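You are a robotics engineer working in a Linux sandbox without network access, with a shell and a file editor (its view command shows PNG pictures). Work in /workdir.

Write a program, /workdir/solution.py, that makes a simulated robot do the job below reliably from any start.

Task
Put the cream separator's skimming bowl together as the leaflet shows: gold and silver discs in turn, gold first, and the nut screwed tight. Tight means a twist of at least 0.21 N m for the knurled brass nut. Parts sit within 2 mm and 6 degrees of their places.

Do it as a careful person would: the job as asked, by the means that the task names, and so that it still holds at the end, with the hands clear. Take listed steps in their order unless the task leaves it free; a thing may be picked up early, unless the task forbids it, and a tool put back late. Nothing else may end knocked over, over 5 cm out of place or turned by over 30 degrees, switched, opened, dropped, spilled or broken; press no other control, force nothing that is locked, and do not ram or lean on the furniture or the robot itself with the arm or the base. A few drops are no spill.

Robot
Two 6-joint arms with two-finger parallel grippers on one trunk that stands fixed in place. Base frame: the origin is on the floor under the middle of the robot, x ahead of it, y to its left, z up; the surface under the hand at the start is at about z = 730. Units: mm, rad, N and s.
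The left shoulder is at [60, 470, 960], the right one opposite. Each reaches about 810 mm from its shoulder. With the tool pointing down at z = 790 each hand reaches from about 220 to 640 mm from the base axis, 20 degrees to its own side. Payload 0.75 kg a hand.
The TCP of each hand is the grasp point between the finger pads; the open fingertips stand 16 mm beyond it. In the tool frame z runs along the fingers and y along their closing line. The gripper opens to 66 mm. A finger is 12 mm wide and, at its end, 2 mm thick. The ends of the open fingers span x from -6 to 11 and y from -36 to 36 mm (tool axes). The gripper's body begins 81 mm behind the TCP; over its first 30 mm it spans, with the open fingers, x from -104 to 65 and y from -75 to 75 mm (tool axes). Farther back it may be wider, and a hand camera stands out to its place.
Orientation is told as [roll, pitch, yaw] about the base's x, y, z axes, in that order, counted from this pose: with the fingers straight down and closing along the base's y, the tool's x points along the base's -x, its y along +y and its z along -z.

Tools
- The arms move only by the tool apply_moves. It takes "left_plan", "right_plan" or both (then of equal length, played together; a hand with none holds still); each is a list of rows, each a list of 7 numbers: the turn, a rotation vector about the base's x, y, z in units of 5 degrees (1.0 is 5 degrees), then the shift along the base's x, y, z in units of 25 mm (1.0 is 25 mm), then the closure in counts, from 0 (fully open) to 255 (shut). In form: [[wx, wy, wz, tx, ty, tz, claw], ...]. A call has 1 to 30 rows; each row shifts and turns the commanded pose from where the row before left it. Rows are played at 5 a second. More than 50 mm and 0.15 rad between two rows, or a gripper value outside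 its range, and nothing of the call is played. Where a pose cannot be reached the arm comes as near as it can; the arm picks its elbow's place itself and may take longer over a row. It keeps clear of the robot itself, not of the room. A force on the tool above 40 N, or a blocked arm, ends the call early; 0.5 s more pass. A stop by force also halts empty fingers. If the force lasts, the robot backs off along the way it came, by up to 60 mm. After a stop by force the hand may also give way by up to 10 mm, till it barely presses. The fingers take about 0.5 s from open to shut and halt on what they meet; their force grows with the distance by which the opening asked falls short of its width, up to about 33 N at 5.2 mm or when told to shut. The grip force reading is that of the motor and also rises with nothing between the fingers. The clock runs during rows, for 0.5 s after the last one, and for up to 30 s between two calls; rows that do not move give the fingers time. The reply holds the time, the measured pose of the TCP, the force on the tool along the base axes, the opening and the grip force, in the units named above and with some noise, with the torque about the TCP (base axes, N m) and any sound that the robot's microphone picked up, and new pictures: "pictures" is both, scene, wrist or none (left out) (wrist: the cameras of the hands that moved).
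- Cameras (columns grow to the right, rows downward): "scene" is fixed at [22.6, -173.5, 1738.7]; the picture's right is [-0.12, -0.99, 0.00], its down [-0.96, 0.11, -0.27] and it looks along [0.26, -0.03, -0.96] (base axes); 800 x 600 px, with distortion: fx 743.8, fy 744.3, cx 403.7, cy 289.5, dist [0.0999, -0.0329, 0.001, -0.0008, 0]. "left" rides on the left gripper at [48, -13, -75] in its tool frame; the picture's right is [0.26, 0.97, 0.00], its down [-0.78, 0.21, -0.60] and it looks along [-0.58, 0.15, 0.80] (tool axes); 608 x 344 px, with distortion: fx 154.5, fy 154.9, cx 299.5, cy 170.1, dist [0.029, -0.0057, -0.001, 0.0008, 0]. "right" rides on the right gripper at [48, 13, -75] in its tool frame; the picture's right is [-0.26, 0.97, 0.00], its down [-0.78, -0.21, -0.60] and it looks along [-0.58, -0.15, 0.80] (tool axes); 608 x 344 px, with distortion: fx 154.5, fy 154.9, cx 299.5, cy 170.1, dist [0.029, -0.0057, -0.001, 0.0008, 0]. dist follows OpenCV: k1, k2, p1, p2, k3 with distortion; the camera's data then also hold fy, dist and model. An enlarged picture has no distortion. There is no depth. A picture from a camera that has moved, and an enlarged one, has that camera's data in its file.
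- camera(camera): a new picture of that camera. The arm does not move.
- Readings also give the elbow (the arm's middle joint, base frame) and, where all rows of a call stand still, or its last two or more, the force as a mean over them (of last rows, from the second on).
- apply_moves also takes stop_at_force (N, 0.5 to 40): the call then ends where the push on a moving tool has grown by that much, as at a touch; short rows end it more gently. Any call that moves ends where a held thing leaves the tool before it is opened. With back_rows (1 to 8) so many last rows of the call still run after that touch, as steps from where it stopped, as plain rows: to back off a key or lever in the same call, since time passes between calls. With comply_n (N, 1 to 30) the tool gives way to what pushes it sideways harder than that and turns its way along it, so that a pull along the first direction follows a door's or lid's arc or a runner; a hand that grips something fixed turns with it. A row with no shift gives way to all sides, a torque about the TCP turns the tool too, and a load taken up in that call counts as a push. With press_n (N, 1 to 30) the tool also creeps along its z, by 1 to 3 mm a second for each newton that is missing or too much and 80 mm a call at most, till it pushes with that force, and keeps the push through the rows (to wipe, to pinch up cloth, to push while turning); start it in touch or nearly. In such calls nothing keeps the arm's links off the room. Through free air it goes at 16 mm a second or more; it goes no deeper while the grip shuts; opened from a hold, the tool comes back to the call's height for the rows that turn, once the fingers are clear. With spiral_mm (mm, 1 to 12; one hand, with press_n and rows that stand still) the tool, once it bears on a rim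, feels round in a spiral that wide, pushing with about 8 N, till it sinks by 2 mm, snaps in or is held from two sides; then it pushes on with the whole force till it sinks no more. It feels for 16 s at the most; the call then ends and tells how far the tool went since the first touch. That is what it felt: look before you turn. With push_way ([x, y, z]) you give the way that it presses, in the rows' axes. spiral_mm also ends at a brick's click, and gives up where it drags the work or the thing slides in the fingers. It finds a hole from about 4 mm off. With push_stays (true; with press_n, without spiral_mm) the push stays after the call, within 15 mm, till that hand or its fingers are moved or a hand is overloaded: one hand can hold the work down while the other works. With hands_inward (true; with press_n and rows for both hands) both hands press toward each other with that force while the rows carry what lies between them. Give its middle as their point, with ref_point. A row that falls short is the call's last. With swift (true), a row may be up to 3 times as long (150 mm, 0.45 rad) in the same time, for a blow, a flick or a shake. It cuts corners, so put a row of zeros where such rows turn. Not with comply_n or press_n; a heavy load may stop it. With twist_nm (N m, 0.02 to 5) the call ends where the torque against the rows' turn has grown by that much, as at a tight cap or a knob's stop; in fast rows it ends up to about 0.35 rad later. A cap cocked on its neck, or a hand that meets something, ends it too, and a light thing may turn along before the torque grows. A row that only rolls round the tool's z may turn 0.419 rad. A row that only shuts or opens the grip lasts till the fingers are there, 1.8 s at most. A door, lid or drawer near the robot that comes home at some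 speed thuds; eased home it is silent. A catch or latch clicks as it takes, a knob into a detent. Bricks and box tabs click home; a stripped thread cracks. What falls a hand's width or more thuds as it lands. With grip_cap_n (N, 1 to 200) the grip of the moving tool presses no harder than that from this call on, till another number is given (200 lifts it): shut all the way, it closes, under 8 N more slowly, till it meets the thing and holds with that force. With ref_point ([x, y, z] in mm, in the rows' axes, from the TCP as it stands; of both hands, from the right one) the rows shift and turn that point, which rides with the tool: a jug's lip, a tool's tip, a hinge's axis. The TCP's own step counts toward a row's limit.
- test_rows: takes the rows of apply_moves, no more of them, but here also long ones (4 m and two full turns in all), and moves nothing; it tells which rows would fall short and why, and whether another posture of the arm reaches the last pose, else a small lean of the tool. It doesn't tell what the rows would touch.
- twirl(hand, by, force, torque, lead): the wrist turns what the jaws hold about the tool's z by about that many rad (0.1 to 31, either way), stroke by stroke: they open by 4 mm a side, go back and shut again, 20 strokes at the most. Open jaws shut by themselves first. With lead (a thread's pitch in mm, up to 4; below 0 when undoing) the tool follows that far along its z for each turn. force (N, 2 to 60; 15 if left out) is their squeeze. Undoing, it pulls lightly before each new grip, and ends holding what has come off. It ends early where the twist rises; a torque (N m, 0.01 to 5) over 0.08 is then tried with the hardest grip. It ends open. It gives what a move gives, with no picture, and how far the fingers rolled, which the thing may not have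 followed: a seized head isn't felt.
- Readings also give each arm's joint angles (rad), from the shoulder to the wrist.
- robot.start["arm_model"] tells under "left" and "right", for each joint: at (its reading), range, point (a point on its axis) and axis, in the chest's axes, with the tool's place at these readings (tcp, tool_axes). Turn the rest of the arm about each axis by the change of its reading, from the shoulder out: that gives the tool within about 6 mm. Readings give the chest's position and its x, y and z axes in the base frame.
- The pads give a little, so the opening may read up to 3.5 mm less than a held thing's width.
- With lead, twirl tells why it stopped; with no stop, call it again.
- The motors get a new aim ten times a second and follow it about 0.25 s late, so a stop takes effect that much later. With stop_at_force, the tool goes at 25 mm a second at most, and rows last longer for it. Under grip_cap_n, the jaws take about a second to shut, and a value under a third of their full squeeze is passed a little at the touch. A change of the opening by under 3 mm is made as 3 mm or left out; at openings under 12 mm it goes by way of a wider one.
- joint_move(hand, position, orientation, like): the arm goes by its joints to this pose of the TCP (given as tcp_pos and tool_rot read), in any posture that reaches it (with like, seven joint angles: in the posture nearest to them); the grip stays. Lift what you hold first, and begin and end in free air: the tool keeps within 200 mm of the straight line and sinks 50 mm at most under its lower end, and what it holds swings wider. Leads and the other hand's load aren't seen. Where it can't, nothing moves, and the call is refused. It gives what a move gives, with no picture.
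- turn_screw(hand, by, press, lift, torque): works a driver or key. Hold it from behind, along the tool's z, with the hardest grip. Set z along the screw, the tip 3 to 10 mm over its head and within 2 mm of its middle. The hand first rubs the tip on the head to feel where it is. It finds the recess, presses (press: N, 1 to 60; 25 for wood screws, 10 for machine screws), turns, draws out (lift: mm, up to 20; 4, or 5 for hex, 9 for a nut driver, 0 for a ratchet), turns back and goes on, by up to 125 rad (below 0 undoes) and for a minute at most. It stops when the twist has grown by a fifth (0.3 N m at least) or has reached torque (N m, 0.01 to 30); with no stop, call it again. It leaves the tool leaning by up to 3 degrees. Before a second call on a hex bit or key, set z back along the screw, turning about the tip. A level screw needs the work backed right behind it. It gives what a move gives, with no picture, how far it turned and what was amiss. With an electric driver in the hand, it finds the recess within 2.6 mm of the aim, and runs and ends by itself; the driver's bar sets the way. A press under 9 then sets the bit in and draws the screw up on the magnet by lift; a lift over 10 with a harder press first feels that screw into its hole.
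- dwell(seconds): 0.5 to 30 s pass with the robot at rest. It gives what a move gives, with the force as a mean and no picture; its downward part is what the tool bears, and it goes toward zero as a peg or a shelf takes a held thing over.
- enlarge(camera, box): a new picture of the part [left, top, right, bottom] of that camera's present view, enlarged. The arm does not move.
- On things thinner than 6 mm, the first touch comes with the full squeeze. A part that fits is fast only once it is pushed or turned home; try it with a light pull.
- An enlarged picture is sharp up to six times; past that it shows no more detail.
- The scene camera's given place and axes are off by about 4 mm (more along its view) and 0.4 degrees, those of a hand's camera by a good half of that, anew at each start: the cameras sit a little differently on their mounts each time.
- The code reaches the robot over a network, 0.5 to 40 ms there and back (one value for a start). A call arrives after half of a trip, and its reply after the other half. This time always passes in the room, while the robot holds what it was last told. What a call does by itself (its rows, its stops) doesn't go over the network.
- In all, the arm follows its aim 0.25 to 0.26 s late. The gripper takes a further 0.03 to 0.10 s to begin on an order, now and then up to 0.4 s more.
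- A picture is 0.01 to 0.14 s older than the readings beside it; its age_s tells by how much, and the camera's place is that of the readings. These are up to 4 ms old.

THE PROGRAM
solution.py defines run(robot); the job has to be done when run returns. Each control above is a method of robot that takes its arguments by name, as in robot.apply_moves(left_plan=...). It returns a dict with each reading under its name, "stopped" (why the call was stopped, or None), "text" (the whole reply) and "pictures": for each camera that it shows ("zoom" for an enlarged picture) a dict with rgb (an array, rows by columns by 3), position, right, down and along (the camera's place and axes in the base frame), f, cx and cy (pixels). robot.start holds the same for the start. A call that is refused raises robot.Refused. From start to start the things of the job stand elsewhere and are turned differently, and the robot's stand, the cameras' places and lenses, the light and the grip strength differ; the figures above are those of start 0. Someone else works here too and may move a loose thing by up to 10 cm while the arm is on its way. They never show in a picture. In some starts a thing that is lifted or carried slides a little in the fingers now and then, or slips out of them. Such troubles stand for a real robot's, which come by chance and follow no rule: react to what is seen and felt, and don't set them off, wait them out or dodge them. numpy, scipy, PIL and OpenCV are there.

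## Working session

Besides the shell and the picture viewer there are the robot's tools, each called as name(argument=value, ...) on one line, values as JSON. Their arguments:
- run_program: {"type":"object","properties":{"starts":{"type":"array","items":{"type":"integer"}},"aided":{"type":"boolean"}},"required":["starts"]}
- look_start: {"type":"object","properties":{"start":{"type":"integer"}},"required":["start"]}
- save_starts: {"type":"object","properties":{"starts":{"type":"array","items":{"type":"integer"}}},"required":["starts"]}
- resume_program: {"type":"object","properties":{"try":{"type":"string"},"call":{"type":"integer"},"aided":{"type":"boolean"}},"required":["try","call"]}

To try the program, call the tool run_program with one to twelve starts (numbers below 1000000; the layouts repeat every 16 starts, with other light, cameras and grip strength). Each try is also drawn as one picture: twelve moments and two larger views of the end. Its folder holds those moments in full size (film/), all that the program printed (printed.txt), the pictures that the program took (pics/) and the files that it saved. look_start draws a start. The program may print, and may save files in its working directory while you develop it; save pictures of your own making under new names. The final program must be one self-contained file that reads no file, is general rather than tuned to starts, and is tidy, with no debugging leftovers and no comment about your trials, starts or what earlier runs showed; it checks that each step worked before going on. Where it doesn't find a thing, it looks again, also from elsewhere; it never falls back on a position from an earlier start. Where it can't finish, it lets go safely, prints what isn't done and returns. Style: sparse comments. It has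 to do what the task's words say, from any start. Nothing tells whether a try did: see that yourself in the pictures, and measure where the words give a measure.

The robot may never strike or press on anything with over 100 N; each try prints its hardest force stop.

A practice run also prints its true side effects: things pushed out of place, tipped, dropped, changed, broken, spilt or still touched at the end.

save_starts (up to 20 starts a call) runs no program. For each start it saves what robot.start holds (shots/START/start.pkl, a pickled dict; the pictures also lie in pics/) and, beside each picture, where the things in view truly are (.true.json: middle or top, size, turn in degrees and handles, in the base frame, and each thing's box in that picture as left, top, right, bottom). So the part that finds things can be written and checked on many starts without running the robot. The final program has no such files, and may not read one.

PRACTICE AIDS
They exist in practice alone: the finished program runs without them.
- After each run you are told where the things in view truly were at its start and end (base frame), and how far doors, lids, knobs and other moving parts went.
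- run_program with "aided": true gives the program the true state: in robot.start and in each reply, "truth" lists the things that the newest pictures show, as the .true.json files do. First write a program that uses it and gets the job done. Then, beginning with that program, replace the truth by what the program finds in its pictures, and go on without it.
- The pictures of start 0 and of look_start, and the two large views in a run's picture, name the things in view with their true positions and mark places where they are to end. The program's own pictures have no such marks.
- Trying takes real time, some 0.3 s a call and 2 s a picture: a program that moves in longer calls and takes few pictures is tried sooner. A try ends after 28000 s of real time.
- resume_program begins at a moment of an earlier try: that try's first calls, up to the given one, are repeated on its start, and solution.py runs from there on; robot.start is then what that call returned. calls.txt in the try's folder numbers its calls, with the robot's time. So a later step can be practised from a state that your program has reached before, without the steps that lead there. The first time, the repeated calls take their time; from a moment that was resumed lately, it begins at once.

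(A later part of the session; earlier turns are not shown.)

run_program(starts=[58,59,60,61,62,63,64,65,66,67,68,69])

```text
start 58: the program ran to its end; ended at 1158 s after 769 calls; force stops 0; side effects: none; picture: runs/049_start58/film.png
truly, at the start (base frame, mm): bowl foot with spindle middle [553.0, -266.0, 787.0], turned -113.0 degrees; red sealing ring middle [409.0, -286.0, 744.0], turned -114.0 degrees; feed tube middle [570.0, -428.0, 757.0], turned 3.0 degrees; gold cone disc middle [465.0, 87.0, 760.0], turned -98.0 degrees; silver cone disc middle [368.0, 12.0, 760.0], turned -98.0 degrees; gold cone disc middle [391.0, 184.0, 760.0], turned -98.0 degrees; silver cone disc middle [552.0, 75.0, 760.0], turned -98.0 degrees; gold cone disc middle [454.0, 0.0, 760.0], turned -98.0 degrees; silver cone disc middle [477.0, 173.0, 760.0], turned -98.0 degrees; gold cone disc middle [540.0, -11.0, 760.0], turned -98.0 degrees; silver cone disc middle [379.0, 98.0, 760.0], turned -98.0 degrees; gold cone disc middle [563.0, 161.0, 760.0], turned -98.0 degrees; white top cone middle [395.0, -116.0, 743.0], turned -29.0 degrees; bowl hood middle [483.0, -502.0, 763.0], turned -104.0 degrees; knurled brass nut middle [361.0, -410.0, 737.0], turned 177.0 degrees; pegged seal rest middle [409.0, -286.0, 739.0], turned -114.0 degrees
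truly, at the end (base frame, mm): bowl foot with spindle middle [505.0, -160.0, 793.0], turned -92.0 degrees; red sealing ring middle [505.0, -160.0, 763.0], turned -126.0 degrees; feed tube middle [505.0, -160.0, 796.0], turned 44.0 degrees; gold cone disc middle [505.0, -160.0, 791.0], turned -149.0 degrees; silver cone disc middle [505.0, -160.0, 782.0], turned -132.0 degrees; gold cone disc middle [505.0, -160.0, 797.0], turned -126.0 degrees; silver cone disc middle [505.0, -160.0, 800.0], turned -126.0 degrees; gold cone disc middle [504.0, -160.0, 779.0], turned -116.0 degrees; silver cone disc middle [505.0, -160.0, 794.0], turned -165.0 degrees; silver cone disc middle [505.0, -159.0, 788.0], turned -134.0 degrees; gold cone disc middle [505.0, -160.0, 803.0], turned -117.0 degrees; white top cone middle [505.0, -160.0, 812.0], turned -45.0 degrees; bowl hood middle [505.0, -160.0, 798.0], turned -80.0 degrees; knurled brass nut middle [505.0, -160.0, 839.0], turned -174.0 degrees; carved flower block middle [390.0, 365.0, 741.0], turned -90.0 degrees; short end board middle [505.0, 395.0, 769.0], turned -90.0 degrees
Trying again, as the left hand finds no way there.
The nut takes a twist of 0.30 N m.
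The bowl is assembled and the nut is tight.

start 59: the program ran to its end; ended at 1188 s after 726 calls; force stops 0; side effects: none; picture: runs/049_start59/film.png
truly, at the start (base frame, mm): bowl foot with spindle middle [338.0, -148.0, 779.0], turned -117.0 degrees; red sealing ring middle [287.0, -273.0, 744.0], turned -73.0 degrees; feed tube middle [276.0, -435.0, 757.0], turned -10.0 degrees; gold cone disc middle [365.0, 88.0, 760.0], turned -88.0 degrees; silver cone disc middle [281.0, -2.0, 760.0], turned -88.0 degrees; gold cone disc middle [274.0, 171.0, 760.0], turned -88.0 degrees; silver cone disc middle [452.0, 92.0, 760.0], turned -88.0 degrees; gold cone disc middle [368.0, 1.0, 760.0], turned -88.0 degrees; silver cone disc middle [361.0, 175.0, 760.0], turned -88.0 degrees; gold cone disc middle [455.0, 5.0, 760.0], turned -88.0 degrees; silver cone disc middle [278.0, 85.0, 760.0], turned -88.0 degrees; gold cone disc middle [448.0, 178.0, 760.0], turned -88.0 degrees; white top cone middle [400.0, -410.0, 743.0], turned -38.0 degrees; bowl hood middle [591.0, -523.0, 763.0], turned 65.0 degrees; knurled brass nut middle [257.0, -529.0, 737.0], turned 44.0 degrees; pegged draining board middle [365.0, 88.0, 750.0], turned -88.0 degrees
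truly, at the end (base frame, mm): bowl foot with spindle middle [405.0, -160.0, 793.0], turned -91.0 degrees; red sealing ring middle [406.0, -160.0, 763.0], turned -139.0 degrees; gold cone disc middle [405.0, -160.0, 784.0], turned -105.0 degrees; silver cone disc middle [405.0, -161.0, 782.0], turned -105.0 degrees; gold cone disc middle [405.0, -160.0, 802.0], turned -100.0 degrees; silver cone disc middle [405.0, -160.0, 793.0], turned -126.0 degrees; gold cone disc middle [404.0, -161.0, 779.0], turned -101.0 degrees; silver cone disc middle [405.0, -160.0, 799.0], turned -136.0 degrees; gold cone disc middle [405.0, -161.0, 790.0], turned -93.0 degrees; silver cone disc middle [405.0, -160.0, 787.0], turned -125.0 degrees; gold cone disc middle [405.0, -160.0, 796.0], turned -155.0 degrees; white top cone middle [405.0, -160.0, 811.0], turned -13.0 degrees; bowl hood middle [405.0, -161.0, 798.0], turned 106.0 degrees; knurled brass nut middle [405.0, -160.0, 839.0], turned 96.0 degrees; short end board middle [405.0, 395.0, 769.0], turned -90.0 degrees; short end board middle [405.0, 335.0, 769.0], turned -90.0 degrees
The nut takes a twist of 0.29 N m.
The bowl is assembled and the nut is tight.

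start 60: the program ran to its end; ended at 1071 s after 663 calls; force stops 0; side effects: none; picture: runs/049_start60/film.png
truly, at the start (base frame, mm): bowl foot with spindle middle [455.0, -219.0, 780.0], turned -175.0 degrees; red sealing ring middle [364.0, -298.0, 744.0], turned -89.0 degrees; feed tube middle [303.0, -413.0, 757.0], turned -156.0 degrees; gold cone disc middle [348.0, 83.0, 760.0], turned -90.0 degrees; silver cone disc middle [261.0, -5.0, 760.0], turned -90.0 degrees; gold cone disc middle [260.0, 169.0, 760.0], turned -90.0 degrees; silver cone disc middle [435.0, 83.0, 760.0], turned -90.0 degrees; gold cone disc middle [348.0, -4.0, 760.0], turned -90.0 degrees; silver cone disc middle [347.0, 170.0, 760.0], turned -90.0 degrees; gold cone disc middle [435.0, -4.0, 760.0], turned -90.0 degrees; silver cone disc middle [261.0, 82.0, 760.0], turned -90.0 degrees; gold cone disc middle [434.0, 170.0, 760.0], turned -90.0 degrees; white top cone middle [324.0, -199.0, 743.0], turned 101.0 degrees; bowl hood middle [334.0, -504.0, 763.0], turned -173.0 degrees; knurled brass nut middle [253.0, -515.0, 737.0], turned 0.0 degrees; pegged draining board middle [348.0, 83.0, 750.0], turned -90.0 degrees
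truly, at the end (base frame, mm): bowl foot with spindle middle [405.0, -160.0, 793.0], turned 179.0 degrees; red sealing ring middle [406.0, -160.0, 763.0], turned -120.0 degrees; gold cone disc middle [405.0, -159.0, 785.0], turned -106.0 degrees; silver cone disc middle [405.0, -160.0, 788.0], turned -120.0 degrees; gold cone disc middle [405.0, -160.0, 797.0], turned -120.0 degrees; silver cone disc middle [405.0, -160.0, 793.0], turned -106.0 degrees; gold cone disc middle [406.0, -160.0, 779.0], turned -106.0 degrees; silver cone disc middle [405.0, -159.0, 799.0], turned -133.0 degrees; gold cone disc middle [405.0, -160.0, 791.0], turned -90.0 degrees; silver cone disc middle [405.0, -160.0, 782.0], turned -122.0 degrees; gold cone disc middle [405.0, -160.0, 802.0], turned -137.0 degrees; white top cone middle [405.0, -160.0, 811.0], turned 66.0 degrees; bowl hood middle [406.0, -160.0, 798.0], turned -134.0 degrees; knurled brass nut middle [405.0, -160.0, 839.0], turned 53.0 degrees; short end board middle [405.0, 395.0, 769.0], turned -90.0 degrees; short end board middle [405.0, 335.0, 769.0], turned -90.0 degrees
The nut takes a twist of 0.32 N m.
The bowl is assembled and the nut is tight.

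start 61: the program ran to its end; ended at 1128 s after 733 calls; force stops 0; side effects: none; picture: runs/049_start61/film.png
truly, at the start (base frame, mm): bowl foot with spindle middle [331.0, -415.0, 779.0], turned 92.0 degrees; red sealing ring middle [332.0, -313.0, 744.0], turned -80.0 degrees; feed tube middle [461.0, -420.0, 757.0], turned 10.0 degrees; gold cone disc middle [361.0, 25.0, 760.0], turned -98.0 degrees; silver cone disc middle [263.0, -50.0, 760.0], turned -98.0 degrees; gold cone disc middle [287.0, 122.0, 760.0], turned -98.0 degrees; silver cone disc middle [448.0, 13.0, 760.0], turned -98.0 degrees; gold cone disc middle [350.0, -62.0, 760.0], turned -98.0 degrees; silver cone disc middle [373.0, 111.0, 760.0], turned -98.0 degrees; gold cone disc middle [436.0, -73.0, 760.0], turned -98.0 degrees; silver cone disc middle [275.0, 36.0, 760.0], turned -98.0 degrees; gold cone disc middle [459.0, 99.0, 760.0], turned -98.0 degrees; white top cone middle [322.0, -178.0, 743.0], turned -84.0 degrees; bowl hood middle [467.0, -506.0, 763.0], turned -175.0 degrees; knurled brass nut middle [250.0, -491.0, 737.0], turned -3.0 degrees; pegged draining board middle [361.0, 25.0, 750.0], turned -98.0 degrees
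truly, at the end (base frame, mm): bowl foot with spindle middle [405.0, -160.0, 793.0], turned 88.0 degrees; red sealing ring middle [406.0, -160.0, 763.0], turned -124.0 degrees; feed tube middle [405.0, -160.0, 796.0], turned 83.0 degrees; gold cone disc middle [404.0, -160.0, 779.0], turned -119.0 degrees; silver cone disc middle [404.0, -160.0, 787.0], turned -120.0 degrees; gold cone disc middle [404.0, -160.0, 790.0], turned -133.0 degrees; silver cone disc middle [404.0, -160.0, 793.0], turned -104.0 degrees; gold cone disc middle [404.0, -160.0, 784.0], turned -120.0 degrees; silver cone disc middle [404.0, -160.0, 799.0], turned -120.0 degrees; gold cone disc middle [404.0, -160.0, 796.0], turned -73.0 degrees; silver cone disc middle [405.0, -160.0, 782.0], turned -120.0 degrees; gold cone disc middle [404.0, -160.0, 802.0], turned -108.0 degrees; white top cone middle [404.0, -160.0, 811.0], turned -104.0 degrees; bowl hood middle [405.0, -160.0, 798.0], turned -140.0 degrees; knurled brass nut middle [405.0, -160.0, 839.0], turned 31.0 degrees; short end board middle [405.0, 395.0, 769.0], turned -90.0 degrees
The nut takes a twist of 0.27 N m.
The bowl is assembled and the nut is tight.

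start 62: the program ran to its end; ended at 1104 s after 697 calls; force stops 0; side effects: none; picture: runs/049_start62/film.png
truly, at the start (base frame, mm): bowl foot with spindle middle [493.0, -324.0, 787.0], turned -67.0 degrees; red sealing ring middle [384.0, -338.0, 744.0], turned -88.0 degrees; feed tube middle [526.0, -190.0, 757.0], turned -157.0 degrees; gold cone disc middle [416.0, 25.0, 760.0], turned -81.0 degrees; silver cone disc middle [344.0, -74.0, 760.0], turned -81.0 degrees; gold cone disc middle [317.0, 98.0, 760.0], turned -81.0 degrees; silver cone disc middle [502.0, 39.0, 760.0], turned -81.0 degrees; gold cone disc middle [430.0, -61.0, 760.0], turned -81.0 degrees; silver cone disc middle [403.0, 111.0, 760.0], turned -81.0 degrees; gold cone disc middle [516.0, -47.0, 760.0], turned -81.0 degrees; silver cone disc middle [331.0, 12.0, 760.0], turned -81.0 degrees; gold cone disc middle [489.0, 125.0, 760.0], turned -81.0 degrees; white top cone middle [296.0, -353.0, 743.0], turned -12.0 degrees; bowl hood middle [325.0, -456.0, 763.0], turned -60.0 degrees; knurled brass nut middle [527.0, -514.0, 737.0], turned -119.0 degrees; square socket rest middle [493.0, -324.0, 740.0], turned -67.0 degrees
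truly, at the end (base frame, mm): bowl foot with spindle middle [455.0, -210.0, 793.0], turned -91.0 degrees; red sealing ring middle [455.0, -210.0, 763.0], turned -141.0 degrees; gold cone disc middle [455.0, -210.0, 779.0], turned -114.0 degrees; silver cone disc middle [455.0, -210.0, 787.0], turned -114.0 degrees; gold cone disc middle [455.0, -211.0, 784.0], turned -108.0 degrees; silver cone disc middle [455.0, -210.0, 793.0], turned -129.0 degrees; gold cone disc middle [456.0, -210.0, 790.0], turned -99.0 degrees; silver cone disc middle [456.0, -211.0, 799.0], turned -123.0 degrees; gold cone disc middle [456.0, -211.0, 802.0], turned -99.0 degrees; silver cone disc middle [455.0, -210.0, 782.0], turned -110.0 degrees; gold cone disc middle [455.0, -210.0, 796.0], turned -136.0 degrees; bowl hood middle [455.0, -211.0, 798.0], turned -34.0 degrees; knurled brass nut middle [455.0, -210.0, 839.0], turned -96.0 degrees; short end board middle [455.0, 345.0, 769.0], turned -90.0 degrees; carved flower block middle [340.0, 315.0, 741.0], turned -90.0 degrees; pegged seal rest middle [384.0, -338.0, 739.0], turned -88.0 degrees
The nut takes a twist of 0.25 N m.
The bowl is assembled and the nut is tight.

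start 63: the program ran to its end; ended at 1014 s after 633 calls; force stops 0; side effects: none; picture: runs/049_start63/film.png
truly, at the start (base frame, mm): bowl foot with spindle middle [295.0, -344.0, 779.0], turned -141.0 degrees; red sealing ring middle [404.0, -343.0, 744.0], turned -97.0 degrees; feed tube middle [320.0, -509.0, 757.0], turned 163.0 degrees; gold cone disc middle [418.0, -33.0, 760.0], turned -92.0 degrees; silver cone disc middle [328.0, -117.0, 760.0], turned -92.0 degrees; gold cone disc middle [334.0, 57.0, 760.0], turned -92.0 degrees; silver cone disc middle [505.0, -37.0, 760.0], turned -92.0 degrees; gold cone disc middle [415.0, -120.0, 760.0], turned -92.0 degrees; silver cone disc middle [421.0, 54.0, 760.0], turned -92.0 degrees; gold cone disc middle [502.0, -124.0, 760.0], turned -92.0 degrees; silver cone disc middle [331.0, -30.0, 760.0], turned -92.0 degrees; gold cone disc middle [508.0, 50.0, 760.0], turned -92.0 degrees; white top cone middle [308.0, -222.0, 743.0], turned -108.0 degrees; bowl hood middle [494.0, -484.0, 763.0], turned 30.0 degrees; knurled brass nut middle [404.0, -507.0, 737.0], turned 160.0 degrees; pegged draining board middle [418.0, -33.0, 750.0], turned -92.0 degrees
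truly, at the end (base frame, mm): bowl foot with spindle middle [455.0, -210.0, 793.0], turned 179.0 degrees; red sealing ring middle [455.0, -211.0, 763.0], turned -138.0 degrees; gold cone disc middle [455.0, -209.0, 785.0], turned -98.0 degrees; silver cone disc middle [456.0, -210.0, 793.0], turned -98.0 degrees; gold cone disc middle [456.0, -210.0, 779.0], turned -77.0 degrees; silver cone disc middle [455.0, -210.0, 799.0], turned -96.0 degrees; gold cone disc middle [455.0, -210.0, 790.0], turned -107.0 degrees; silver cone disc middle [456.0, -209.0, 788.0], turned -79.0 degrees; silver cone disc middle [455.0, -209.0, 782.0], turned -78.0 degrees; gold cone disc middle [456.0, -210.0, 802.0], turned -99.0 degrees; white top cone middle [455.0, -209.0, 811.0], turned -126.0 degrees; bowl hood middle [456.0, -210.0, 798.0], turned 59.0 degrees; knurled brass nut middle [455.0, -210.0, 839.0], turned -175.0 degrees; short end board middle [455.0, 345.0, 769.0], turned -90.0 degrees; carved flower block middle [340.0, 315.0, 741.0], turned -90.0 degrees; dark locking bar middle [320.0, 472.0, 745.0], turned 0.0 degrees
The nut takes a twist of 0.29 N m.
The bowl is assembled and the nut is tight.

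start 64: the program ran to its end; ended at 982 s after 654 calls; force stops 0; side effects: none; picture: runs/049_start64/film.png
truly, at the start (base frame, mm): bowl foot with spindle middle [239.0, -201.0, 779.0], turned -111.0 degrees; red sealing ring middle [357.0, -277.0, 744.0], turned -52.0 degrees; feed tube middle [569.0, -455.0, 757.0], turned -35.0 degrees; gold cone disc middle [363.0, 22.0, 760.0], turned -95.0 degrees; silver cone disc middle [269.0, -57.0, 760.0], turned -95.0 degrees; gold cone disc middle [283.0, 116.0, 760.0], turned -95.0 degrees; silver cone disc middle [449.0, 15.0, 760.0], turned -95.0 degrees; gold cone disc middle [356.0, -64.0, 760.0], turned -95.0 degrees; silver cone disc middle [370.0, 109.0, 760.0], turned -95.0 degrees; gold cone disc middle [442.0, -72.0, 760.0], turned -95.0 degrees; silver cone disc middle [276.0, 29.0, 760.0], turned -95.0 degrees; gold cone disc middle [456.0, 102.0, 760.0], turned -95.0 degrees; white top cone middle [275.0, -384.0, 743.0], turned -110.0 degrees; bowl hood middle [410.0, -541.0, 763.0], turned -90.0 degrees; knurled brass nut middle [336.0, -497.0, 737.0], turned 161.0 degrees; pegged seal rest middle [357.0, -277.0, 739.0], turned -52.0 degrees
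truly, at the end (base frame, mm): bowl foot with spindle middle [405.0, -160.0, 793.0], turned -90.0 degrees; red sealing ring middle [405.0, -160.0, 763.0], turned 31.0 degrees; gold cone disc middle [406.0, -159.0, 779.0], turned -110.0 degrees; silver cone disc middle [405.0, -159.0, 787.0], turned -110.0 degrees; gold cone disc middle [406.0, -159.0, 790.0], turned -124.0 degrees; silver cone disc middle [405.0, -159.0, 793.0], turned -95.0 degrees; gold cone disc middle [406.0, -160.0, 784.0], turned -110.0 degrees; silver cone disc middle [405.0, -160.0, 799.0], turned -110.0 degrees; gold cone disc middle [405.0, -159.0, 796.0], turned -110.0 degrees; silver cone disc middle [405.0, -160.0, 782.0], turned -110.0 degrees; gold cone disc middle [406.0, -160.0, 802.0], turned -129.0 degrees; white top cone middle [405.0, -160.0, 811.0], turned -80.0 degrees; bowl hood middle [405.0, -160.0, 798.0], turned -29.0 degrees; knurled brass nut middle [328.0, -447.0, 745.0], turned 116.0 degrees; short end board middle [405.0, 395.0, 769.0], turned -90.0 degrees; short end board middle [405.0, 335.0, 769.0], turned -90.0 degrees
Trying again, as the nut slips out of the fingers.
Trying again, as the nut was not found.
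Trying again, as the nut was not found.
Trying again, as the nut was not found.
Trying again, as the nut was not found.
Stopped because the nut was not found. Not done: nut.

start 65: the program ran to its end; ended at 1130 s after 715 calls; force stops 0; side effects: none; picture: runs/049_start65/film.png
truly, at the start (base frame, mm): bowl foot with spindle middle [461.0, -198.0, 778.0], turned -83.0 degrees; red sealing ring middle [321.0, -332.0, 744.0], turned -88.0 degrees; feed tube middle [481.0, -470.0, 757.0], turned -91.0 degrees; gold cone disc middle [372.0, 100.0, 760.0], turned -97.0 degrees; silver cone disc middle [275.0, 24.0, 760.0], turned -97.0 degrees; gold cone disc middle [295.0, 197.0, 760.0], turned -97.0 degrees; silver cone disc middle [458.0, 90.0, 760.0], turned -97.0 degrees; gold cone disc middle [362.0, 14.0, 760.0], turned -97.0 degrees; silver cone disc middle [382.0, 187.0, 760.0], turned -97.0 degrees; gold cone disc middle [448.0, 4.0, 760.0], turned -97.0 degrees; silver cone disc middle [285.0, 110.0, 760.0], turned -97.0 degrees; gold cone disc middle [468.0, 177.0, 760.0], turned -97.0 degrees; white top cone middle [295.0, -447.0, 743.0], turned -7.0 degrees; bowl hood middle [381.0, -457.0, 763.0], turned 2.0 degrees; knurled brass nut middle [345.0, -567.0, 737.0], turned 141.0 degrees; pegged draining board middle [372.0, 100.0, 750.0], turned -97.0 degrees
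truly, at the end (base frame, mm): bowl foot with spindle middle [405.0, -160.0, 793.0], turned -91.0 degrees; red sealing ring middle [406.0, -160.0, 763.0], turned -123.0 degrees; gold cone disc middle [405.0, -159.0, 784.0], turned -112.0 degrees; silver cone disc middle [405.0, -160.0, 782.0], turned -113.0 degrees; gold cone disc middle [405.0, -160.0, 802.0], turned -119.0 degrees; silver cone disc middle [405.0, -160.0, 793.0], turned -128.0 degrees; gold cone disc middle [405.0, -160.0, 779.0], turned -113.0 degrees; silver cone disc middle [405.0, -160.0, 799.0], turned -135.0 degrees; gold cone disc middle [405.0, -159.0, 790.0], turned -97.0 degrees; silver cone disc middle [405.0, -160.0, 787.0], turned -127.0 degrees; gold cone disc middle [405.0, -160.0, 796.0], turned -129.0 degrees; white top cone middle [405.0, -159.0, 811.0], turned 40.0 degrees; bowl hood middle [406.0, -160.0, 798.0], turned 45.0 degrees; knurled brass nut middle [405.0, -160.0, 839.0], turned -165.0 degrees; short end board middle [405.0, 395.0, 769.0], turned -90.0 degrees; short end board middle [405.0, 335.0, 769.0], turned -90.0 degrees
The nut takes a twist of 0.30 N m.
The bowl is assembled and the nut is tight.

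start 66: the program ran to its end; ended at 1054 s after 685 calls; force stops 0; side effects: none; picture: runs/049_start66/film.png
truly, at the start (base frame, mm): bowl foot with spindle middle [278.0, -148.0, 779.0], turned 150.0 degrees; red sealing ring middle [340.0, -323.0, 744.0], turned -93.0 degrees; feed tube middle [345.0, -460.0, 757.0], turned 113.0 degrees; gold cone disc middle [371.0, 59.0, 760.0], turned -98.0 degrees; silver cone disc middle [273.0, -16.0, 760.0], turned -98.0 degrees; gold cone disc middle [296.0, 156.0, 760.0], turned -98.0 degrees; silver cone disc middle [457.0, 47.0, 760.0], turned -98.0 degrees; gold cone disc middle [360.0, -28.0, 760.0], turned -98.0 degrees; silver cone disc middle [382.0, 145.0, 760.0], turned -98.0 degrees; gold cone disc middle [446.0, -39.0, 760.0], turned -98.0 degrees; silver cone disc middle [285.0, 70.0, 760.0], turned -98.0 degrees; gold cone disc middle [469.0, 134.0, 760.0], turned -98.0 degrees; white top cone middle [249.0, -304.0, 743.0], turned 142.0 degrees; bowl hood middle [464.0, -443.0, 763.0], turned -23.0 degrees; knurled brass nut middle [244.0, -537.0, 737.0], turned 0.0 degrees; pegged seal rest middle [340.0, -323.0, 739.0], turned -93.0 degrees
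truly, at the end (base frame, mm): bowl foot with spindle middle [405.0, -160.0, 793.0], turned 89.0 degrees; red sealing ring middle [405.0, -160.0, 763.0], turned -126.0 degrees; gold cone disc middle [405.0, -160.0, 784.0], turned -118.0 degrees; silver cone disc middle [405.0, -160.0, 782.0], turned -118.0 degrees; gold cone disc middle [405.0, -160.0, 796.0], turned -117.0 degrees; silver cone disc middle [405.0, -160.0, 793.0], turned -103.0 degrees; gold cone disc middle [405.0, -161.0, 779.0], turned -119.0 degrees; silver cone disc middle [406.0, -160.0, 799.0], turned -134.0 degrees; gold cone disc middle [406.0, -160.0, 790.0], turned -103.0 degrees; silver cone disc middle [405.0, -160.0, 787.0], turned -118.0 degrees; gold cone disc middle [406.0, -160.0, 802.0], turned -143.0 degrees; bowl hood middle [405.0, -160.0, 798.0], turned 18.0 degrees; knurled brass nut middle [405.0, -160.0, 839.0], turned 53.0 degrees; short end board middle [405.0, 395.0, 769.0], turned -90.0 degrees; short end board middle [405.0, 335.0, 769.0], turned -90.0 degrees; carved flower block middle [290.0, 365.0, 741.0], turned -90.0 degrees
The nut takes a twist of 0.30 N m.
The bowl is assembled and the nut is tight.

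start 67: the program ran to its end; ended at 1134 s after 705 calls; force stops 0; side effects: none; picture: runs/049_start67/film.png
truly, at the start (base frame, mm): bowl foot with spindle middle [403.0, -426.0, 779.0], turned -156.0 degrees; red sealing ring middle [362.0, -268.0, 744.0], turned -114.0 degrees; feed tube middle [558.0, -488.0, 757.0], turned -34.0 degrees; gold cone disc middle [354.0, 83.0, 760.0], turned -88.0 degrees; silver cone disc middle [271.0, -8.0, 760.0], turned -88.0 degrees; gold cone disc middle [264.0, 166.0, 760.0], turned -88.0 degrees; silver cone disc middle [441.0, 86.0, 760.0], turned -88.0 degrees; gold cone disc middle [358.0, -4.0, 760.0], turned -88.0 degrees; silver cone disc middle [351.0, 170.0, 760.0], turned -88.0 degrees; gold cone disc middle [445.0, -1.0, 760.0], turned -88.0 degrees; silver cone disc middle [268.0, 79.0, 760.0], turned -88.0 degrees; gold cone disc middle [438.0, 173.0, 760.0], turned -88.0 degrees; white top cone middle [320.0, -156.0, 743.0], turned 132.0 degrees; bowl hood middle [244.0, -302.0, 763.0], turned -99.0 degrees; knurled brass nut middle [469.0, -558.0, 737.0], turned -174.0 degrees; square socket rest middle [455.0, -295.0, 740.0], turned -90.0 degrees
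truly, at the end (base frame, mm): bowl foot with spindle middle [405.0, -160.0, 793.0], turned -91.0 degrees; red sealing ring middle [405.0, -161.0, 763.0], turned -117.0 degrees; feed tube middle [405.0, -160.0, 796.0], turned 9.0 degrees; gold cone disc middle [405.0, -160.0, 785.0], turned -104.0 degrees; silver cone disc middle [406.0, -160.0, 788.0], turned -104.0 degrees; gold cone disc middle [405.0, -160.0, 803.0], turned -100.0 degrees; silver cone disc middle [406.0, -160.0, 800.0], turned -124.0 degrees; gold cone disc middle [405.0, -160.0, 779.0], turned -105.0 degrees; silver cone disc middle [405.0, -160.0, 794.0], turned -133.0 degrees; gold cone disc middle [405.0, -160.0, 791.0], turned -89.0 degrees; silver cone disc middle [405.0, -160.0, 782.0], turned -121.0 degrees; gold cone disc middle [405.0, -160.0, 797.0], turned -129.0 degrees; white top cone middle [406.0, -160.0, 812.0], turned 128.0 degrees; bowl hood middle [405.0, -161.0, 798.0], turned -102.0 degrees; knurled brass nut middle [405.0, -160.0, 839.0], turned -124.0 degrees; short end board middle [405.0, 395.0, 769.0], turned -90.0 degrees
The nut takes a twist of 0.30 N m.
The bowl is assembled and the nut is tight.

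start 68: the program ran to its end; ended at 1008 s after 618 calls; force stops 0; side effects: none; picture: runs/049_start68/film.png
truly, at the start (base frame, mm): bowl foot with spindle middle [449.0, -222.0, 778.0], turned -101.0 degrees; red sealing ring middle [337.0, -289.0, 744.0], turned -83.0 degrees; feed tube middle [449.0, -462.0, 757.0], turned -107.0 degrees; gold cone disc middle [365.0, 27.0, 760.0], turned -88.0 degrees; silver cone disc middle [280.0, -62.0, 760.0], turned -88.0 degrees; gold cone disc middle [276.0, 112.0, 760.0], turned -88.0 degrees; silver cone disc middle [452.0, 30.0, 760.0], turned -88.0 degrees; gold cone disc middle [367.0, -59.0, 760.0], turned -88.0 degrees; silver cone disc middle [363.0, 114.0, 760.0], turned -88.0 degrees; gold cone disc middle [454.0, -57.0, 760.0], turned -88.0 degrees; silver cone disc middle [278.0, 25.0, 760.0], turned -88.0 degrees; gold cone disc middle [450.0, 117.0, 760.0], turned -88.0 degrees; white top cone middle [272.0, -168.0, 743.0], turned -118.0 degrees; bowl hood middle [271.0, -446.0, 763.0], turned 9.0 degrees; knurled brass nut middle [274.0, -566.0, 737.0], turned 13.0 degrees; square socket rest middle [455.0, -295.0, 740.0], turned -90.0 degrees
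truly, at the end (base frame, mm): bowl foot with spindle middle [405.0, -160.0, 793.0], turned -91.0 degrees; red sealing ring middle [406.0, -160.0, 763.0], turned -120.0 degrees; feed tube middle [405.0, -160.0, 796.0], turned -64.0 degrees; gold cone disc middle [406.0, -160.0, 779.0], turned -105.0 degrees; silver cone disc middle [406.0, -160.0, 782.0], turned -105.0 degrees; gold cone disc middle [406.0, -160.0, 785.0], turned -120.0 degrees; silver cone disc middle [405.0, -160.0, 799.0], turned -92.0 degrees; gold cone disc middle [406.0, -160.0, 790.0], turned -105.0 degrees; silver cone disc middle [406.0, -161.0, 793.0], turned -124.0 degrees; gold cone disc middle [405.0, -160.0, 796.0], turned -92.0 degrees; silver cone disc middle [406.0, -160.0, 787.0], turned -120.0 degrees; gold cone disc middle [405.0, -160.0, 802.0], turned -98.0 degrees; white top cone middle [405.0, -160.0, 811.0], turned -140.0 degrees; bowl hood middle [405.0, -160.0, 798.0], turned 51.0 degrees; knurled brass nut middle [405.0, -160.0, 839.0], turned 82.0 degrees; short end board middle [405.0, 395.0, 769.0], turned -90.0 degrees
Trying again, as the silver disc slips out of the fingers.
The nut takes a twist of 0.29 N m.
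The bowl is assembled and the nut is tight.

start 69: the program ran to its end; ended at 1084 s after 669 calls; force stops 0; side effects: none; picture: runs/049_start69/film.png
truly, at the start (base frame, mm): bowl foot with spindle middle [333.0, -202.0, 779.0], turned 132.0 degrees; red sealing ring middle [391.0, -376.0, 744.0], turned -95.0 degrees; feed tube middle [593.0, -542.0, 757.0], turned -2.0 degrees; gold cone disc middle [428.0, 13.0, 760.0], turned -92.0 degrees; silver cone disc middle [338.0, -71.0, 760.0], turned -92.0 degrees; gold cone disc middle [345.0, 103.0, 760.0], turned -92.0 degrees; silver cone disc middle [515.0, 10.0, 760.0], turned -92.0 degrees; gold cone disc middle [425.0, -74.0, 760.0], turned -92.0 degrees; silver cone disc middle [432.0, 100.0, 760.0], turned -92.0 degrees; gold cone disc middle [512.0, -77.0, 760.0], turned -92.0 degrees; silver cone disc middle [342.0, 16.0, 760.0], turned -92.0 degrees; gold cone disc middle [519.0, 97.0, 760.0], turned -92.0 degrees; white top cone middle [281.0, -335.0, 743.0], turned -120.0 degrees; bowl hood middle [317.0, -516.0, 763.0], turned 164.0 degrees; knurled brass nut middle [341.0, -600.0, 737.0], turned -99.0 degrees; pegged seal rest middle [391.0, -376.0, 739.0], turned -95.0 degrees
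truly, at the end (base frame, mm): bowl foot with spindle middle [455.0, -210.0, 793.0], turned 89.0 degrees; red sealing ring middle [455.0, -210.0, 763.0], turned -137.0 degrees; gold cone disc middle [456.0, -210.0, 779.0], turned -124.0 degrees; silver cone disc middle [455.0, -210.0, 788.0], turned -130.0 degrees; gold cone disc middle [455.0, -210.0, 785.0], turned -124.0 degrees; silver cone disc middle [455.0, -209.0, 793.0], turned -109.0 degrees; gold cone disc middle [455.0, -210.0, 790.0], turned -109.0 degrees; silver cone disc middle [455.0, -210.0, 799.0], turned -108.0 degrees; silver cone disc middle [456.0, -210.0, 782.0], turned -128.0 degrees; gold cone disc middle [455.0, -209.0, 802.0], turned -103.0 degrees; white top cone middle [455.0, -210.0, 811.0], turned -121.0 degrees; bowl hood middle [455.0, -210.0, 798.0], turned -152.0 degrees; knurled brass nut middle [455.0, -210.0, 839.0], turned -47.0 degrees; pegged seal rest middle [391.0, -376.0, 739.0], turned -95.0 degrees; short end board middle [455.0, 345.0, 769.0], turned -90.0 degrees; carved flower block middle [340.0, 315.0, 741.0], turned -90.0 degrees
The nut takes a twist of 0.30 N m.
The bowl is assembled and the nut is tight.
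```

```bash
cd /workdir; ls runs/049_start64/pics | tail -3; grep -n -i "thud\|sound\|leaves\|stopp" runs/049_start64/calls.txt | cut -c1-160 | head; awk 'NR>=515 && NR<=548' runs/049_start64/calls.txt | cut -c1-90; ls runs/049_start64
```

```text
697_zoom.png
699_zoom.json
699_zoom.png
515 743.2 s enlarge
516 745.2 s apply_moves
517 746.8 s apply_moves
518 748.1 s apply_moves
519 749.5 s apply_moves
520 750.6 s apply_moves
521 752.4 s apply_moves
522 753.9 s apply_moves
523 755.0 s apply_moves
524 756.2 s apply_moves
525 757.1 s apply_moves
526 758.2 s apply_moves
527 758.3 s enlarge
528 762.9 s apply_moves
529 762.9 s enlarge
530 765.5 s apply_moves
531 765.5 s enlarge
532 767.1 s apply_moves
533 767.2 s enlarge
534 768.6 s apply_moves
535 769.7 s apply_moves
536 771.1 s apply_moves
537 772.4 s apply_moves
538 774.0 s apply_moves
539 774.0 s enlarge
540 776.7 s apply_moves
541 777.6 s apply_moves
542 778.7 s apply_moves
543 780.1 s apply_moves
544 783.0 s apply_moves
545 783.1 s enlarge
546 786.5 s apply_moves
547 786.5 s enlarge
548 790.1 s apply_moves
calls.txt
film
film.png
pics
printed.txt
solution.py
```

View /workdir/runs/049_start64/film.png

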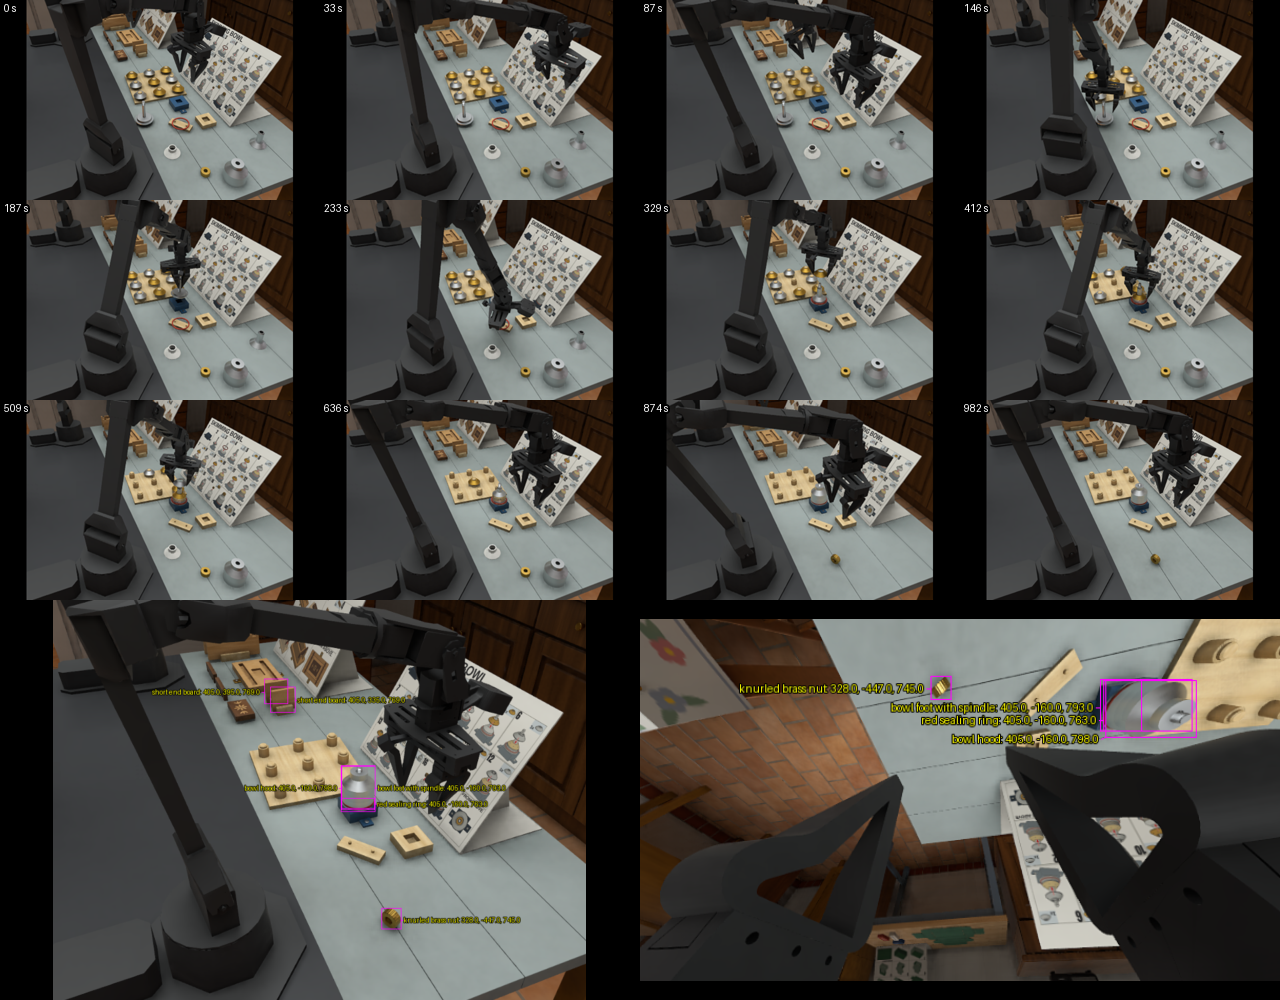

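```bash
cd /workdir/dev && ls ../runs/049_start64/pics | awk -F_ '$1>=531 && $1<=552' | grep png | tr '\n' ' '; cat ../runs/049_start64/pics/545_zoom.json | head -c 600; python3 - <<'EOF'
import cv2,numpy as np,glob
P='/workdir/runs/049_start64/pics/'
F=sorted(glob.glob(P+'*_zoom.png'),key=lambda f:int(f.split('/')[-1].split('_')[0]))
F=[f for f in F if 531<=int(f.split('/')[-1].split('_')[0])<=556]
ims=[cv2.resize(cv2.imread(f),(456,260)) for f in F[:9]]
for im,f in zip(ims,F): cv2.putText(im,f.split('/')[-1],(4,14),0,0.5,(0,255,255),1)
while len(ims)%3: ims.append(0*ims[0])
cv2.imwrite('m0.png',np.vstack([np.hstack(ims[i:i+3]) for i in range(0,len(ims),3)]))
EOF
```

```text
531_zoom.png 533_zoom.png 535_zoom.png 537_zoom.png 540_zoom.png 542_zoom.png 544_zoom.png 546_zoom.png 552_zoom.png cat: ../runs/049_start64/pics/545_zoom.json: No such file or directory
```

View /workdir/dev/m0.png

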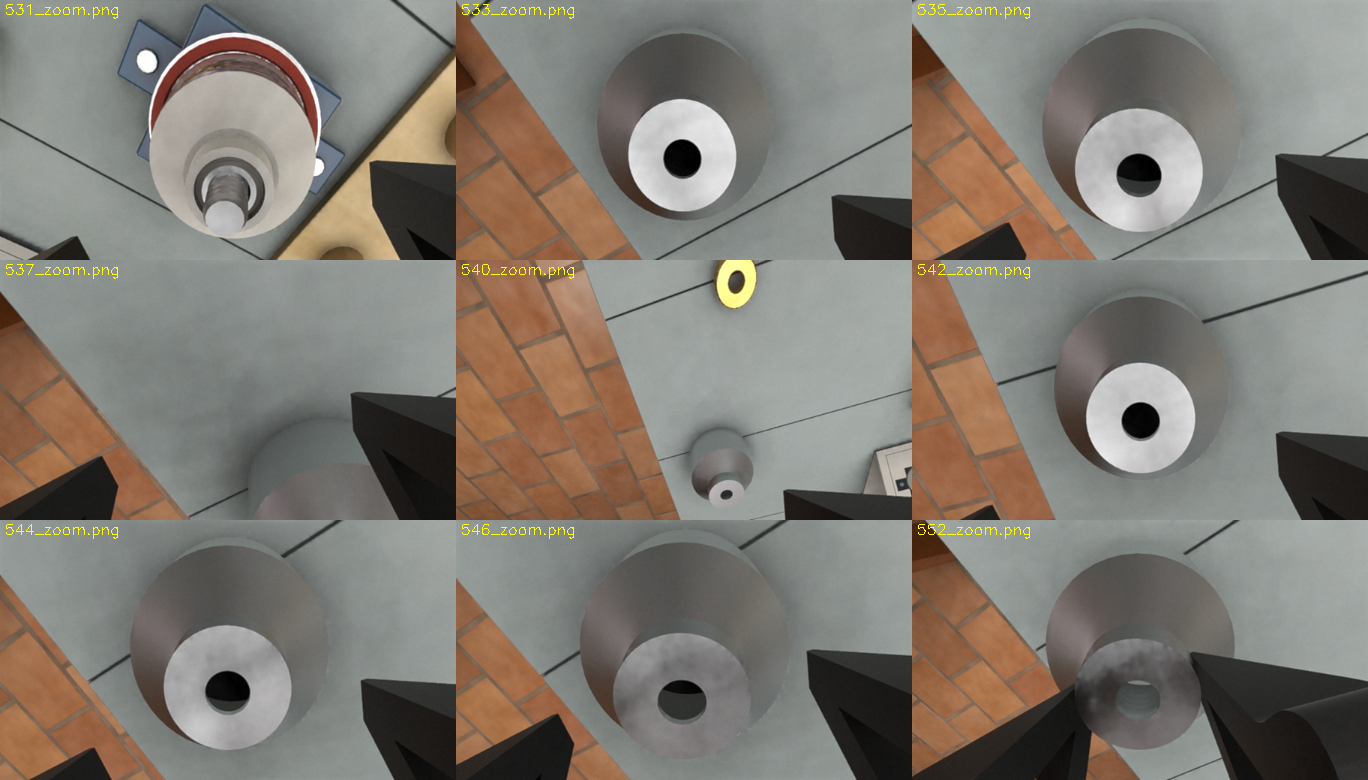

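```bash
cd /workdir/dev && ls ../runs/049_start64/pics | awk -F_ '$1>=565 && $1<=610' | grep png | sed 's/_zoom.png//' | tr '\n' ' '; cat ../runs/049_start64/pics/546_zoom.json | tr -d ' \n' | head -c 500; python3 - <<'EOF'
import cv2,numpy as np,glob
P='/workdir/runs/049_start64/pics/'
F=sorted(glob.glob(P+'*_zoom.png'),key=lambda f:int(f.split('/')[-1].split('_')[0]))
F=[f for f in F if 574<=int(f.split('/')[-1].split('_')[0])<=610]
ims=[cv2.resize(cv2.imread(f),(400,228)) for f in F[:6]]
for im,f in zip(ims,F): cv2.putText(im,f.split('/')[-1],(4,14),0,0.5,(0,255,255),1)
cv2.imwrite('m0.png',np.vstack([np.hstack(ims[i:i+3]) for i in range(0,len(ims),3)]))
EOF
```

```text
570 572 574 576 582 589 591 593 595 597 599 601 603 605 607 {"position":[442.7,-504.0,888.2],"right":[0.6137,0.7896,-0.0007],"down":[0.6371,-0.4945,0.5913],"along":[0.4665,-0.3633,-0.8065],"f":497.8,"cx":315.2,"cy":329.8,"age_s":0.082}
```

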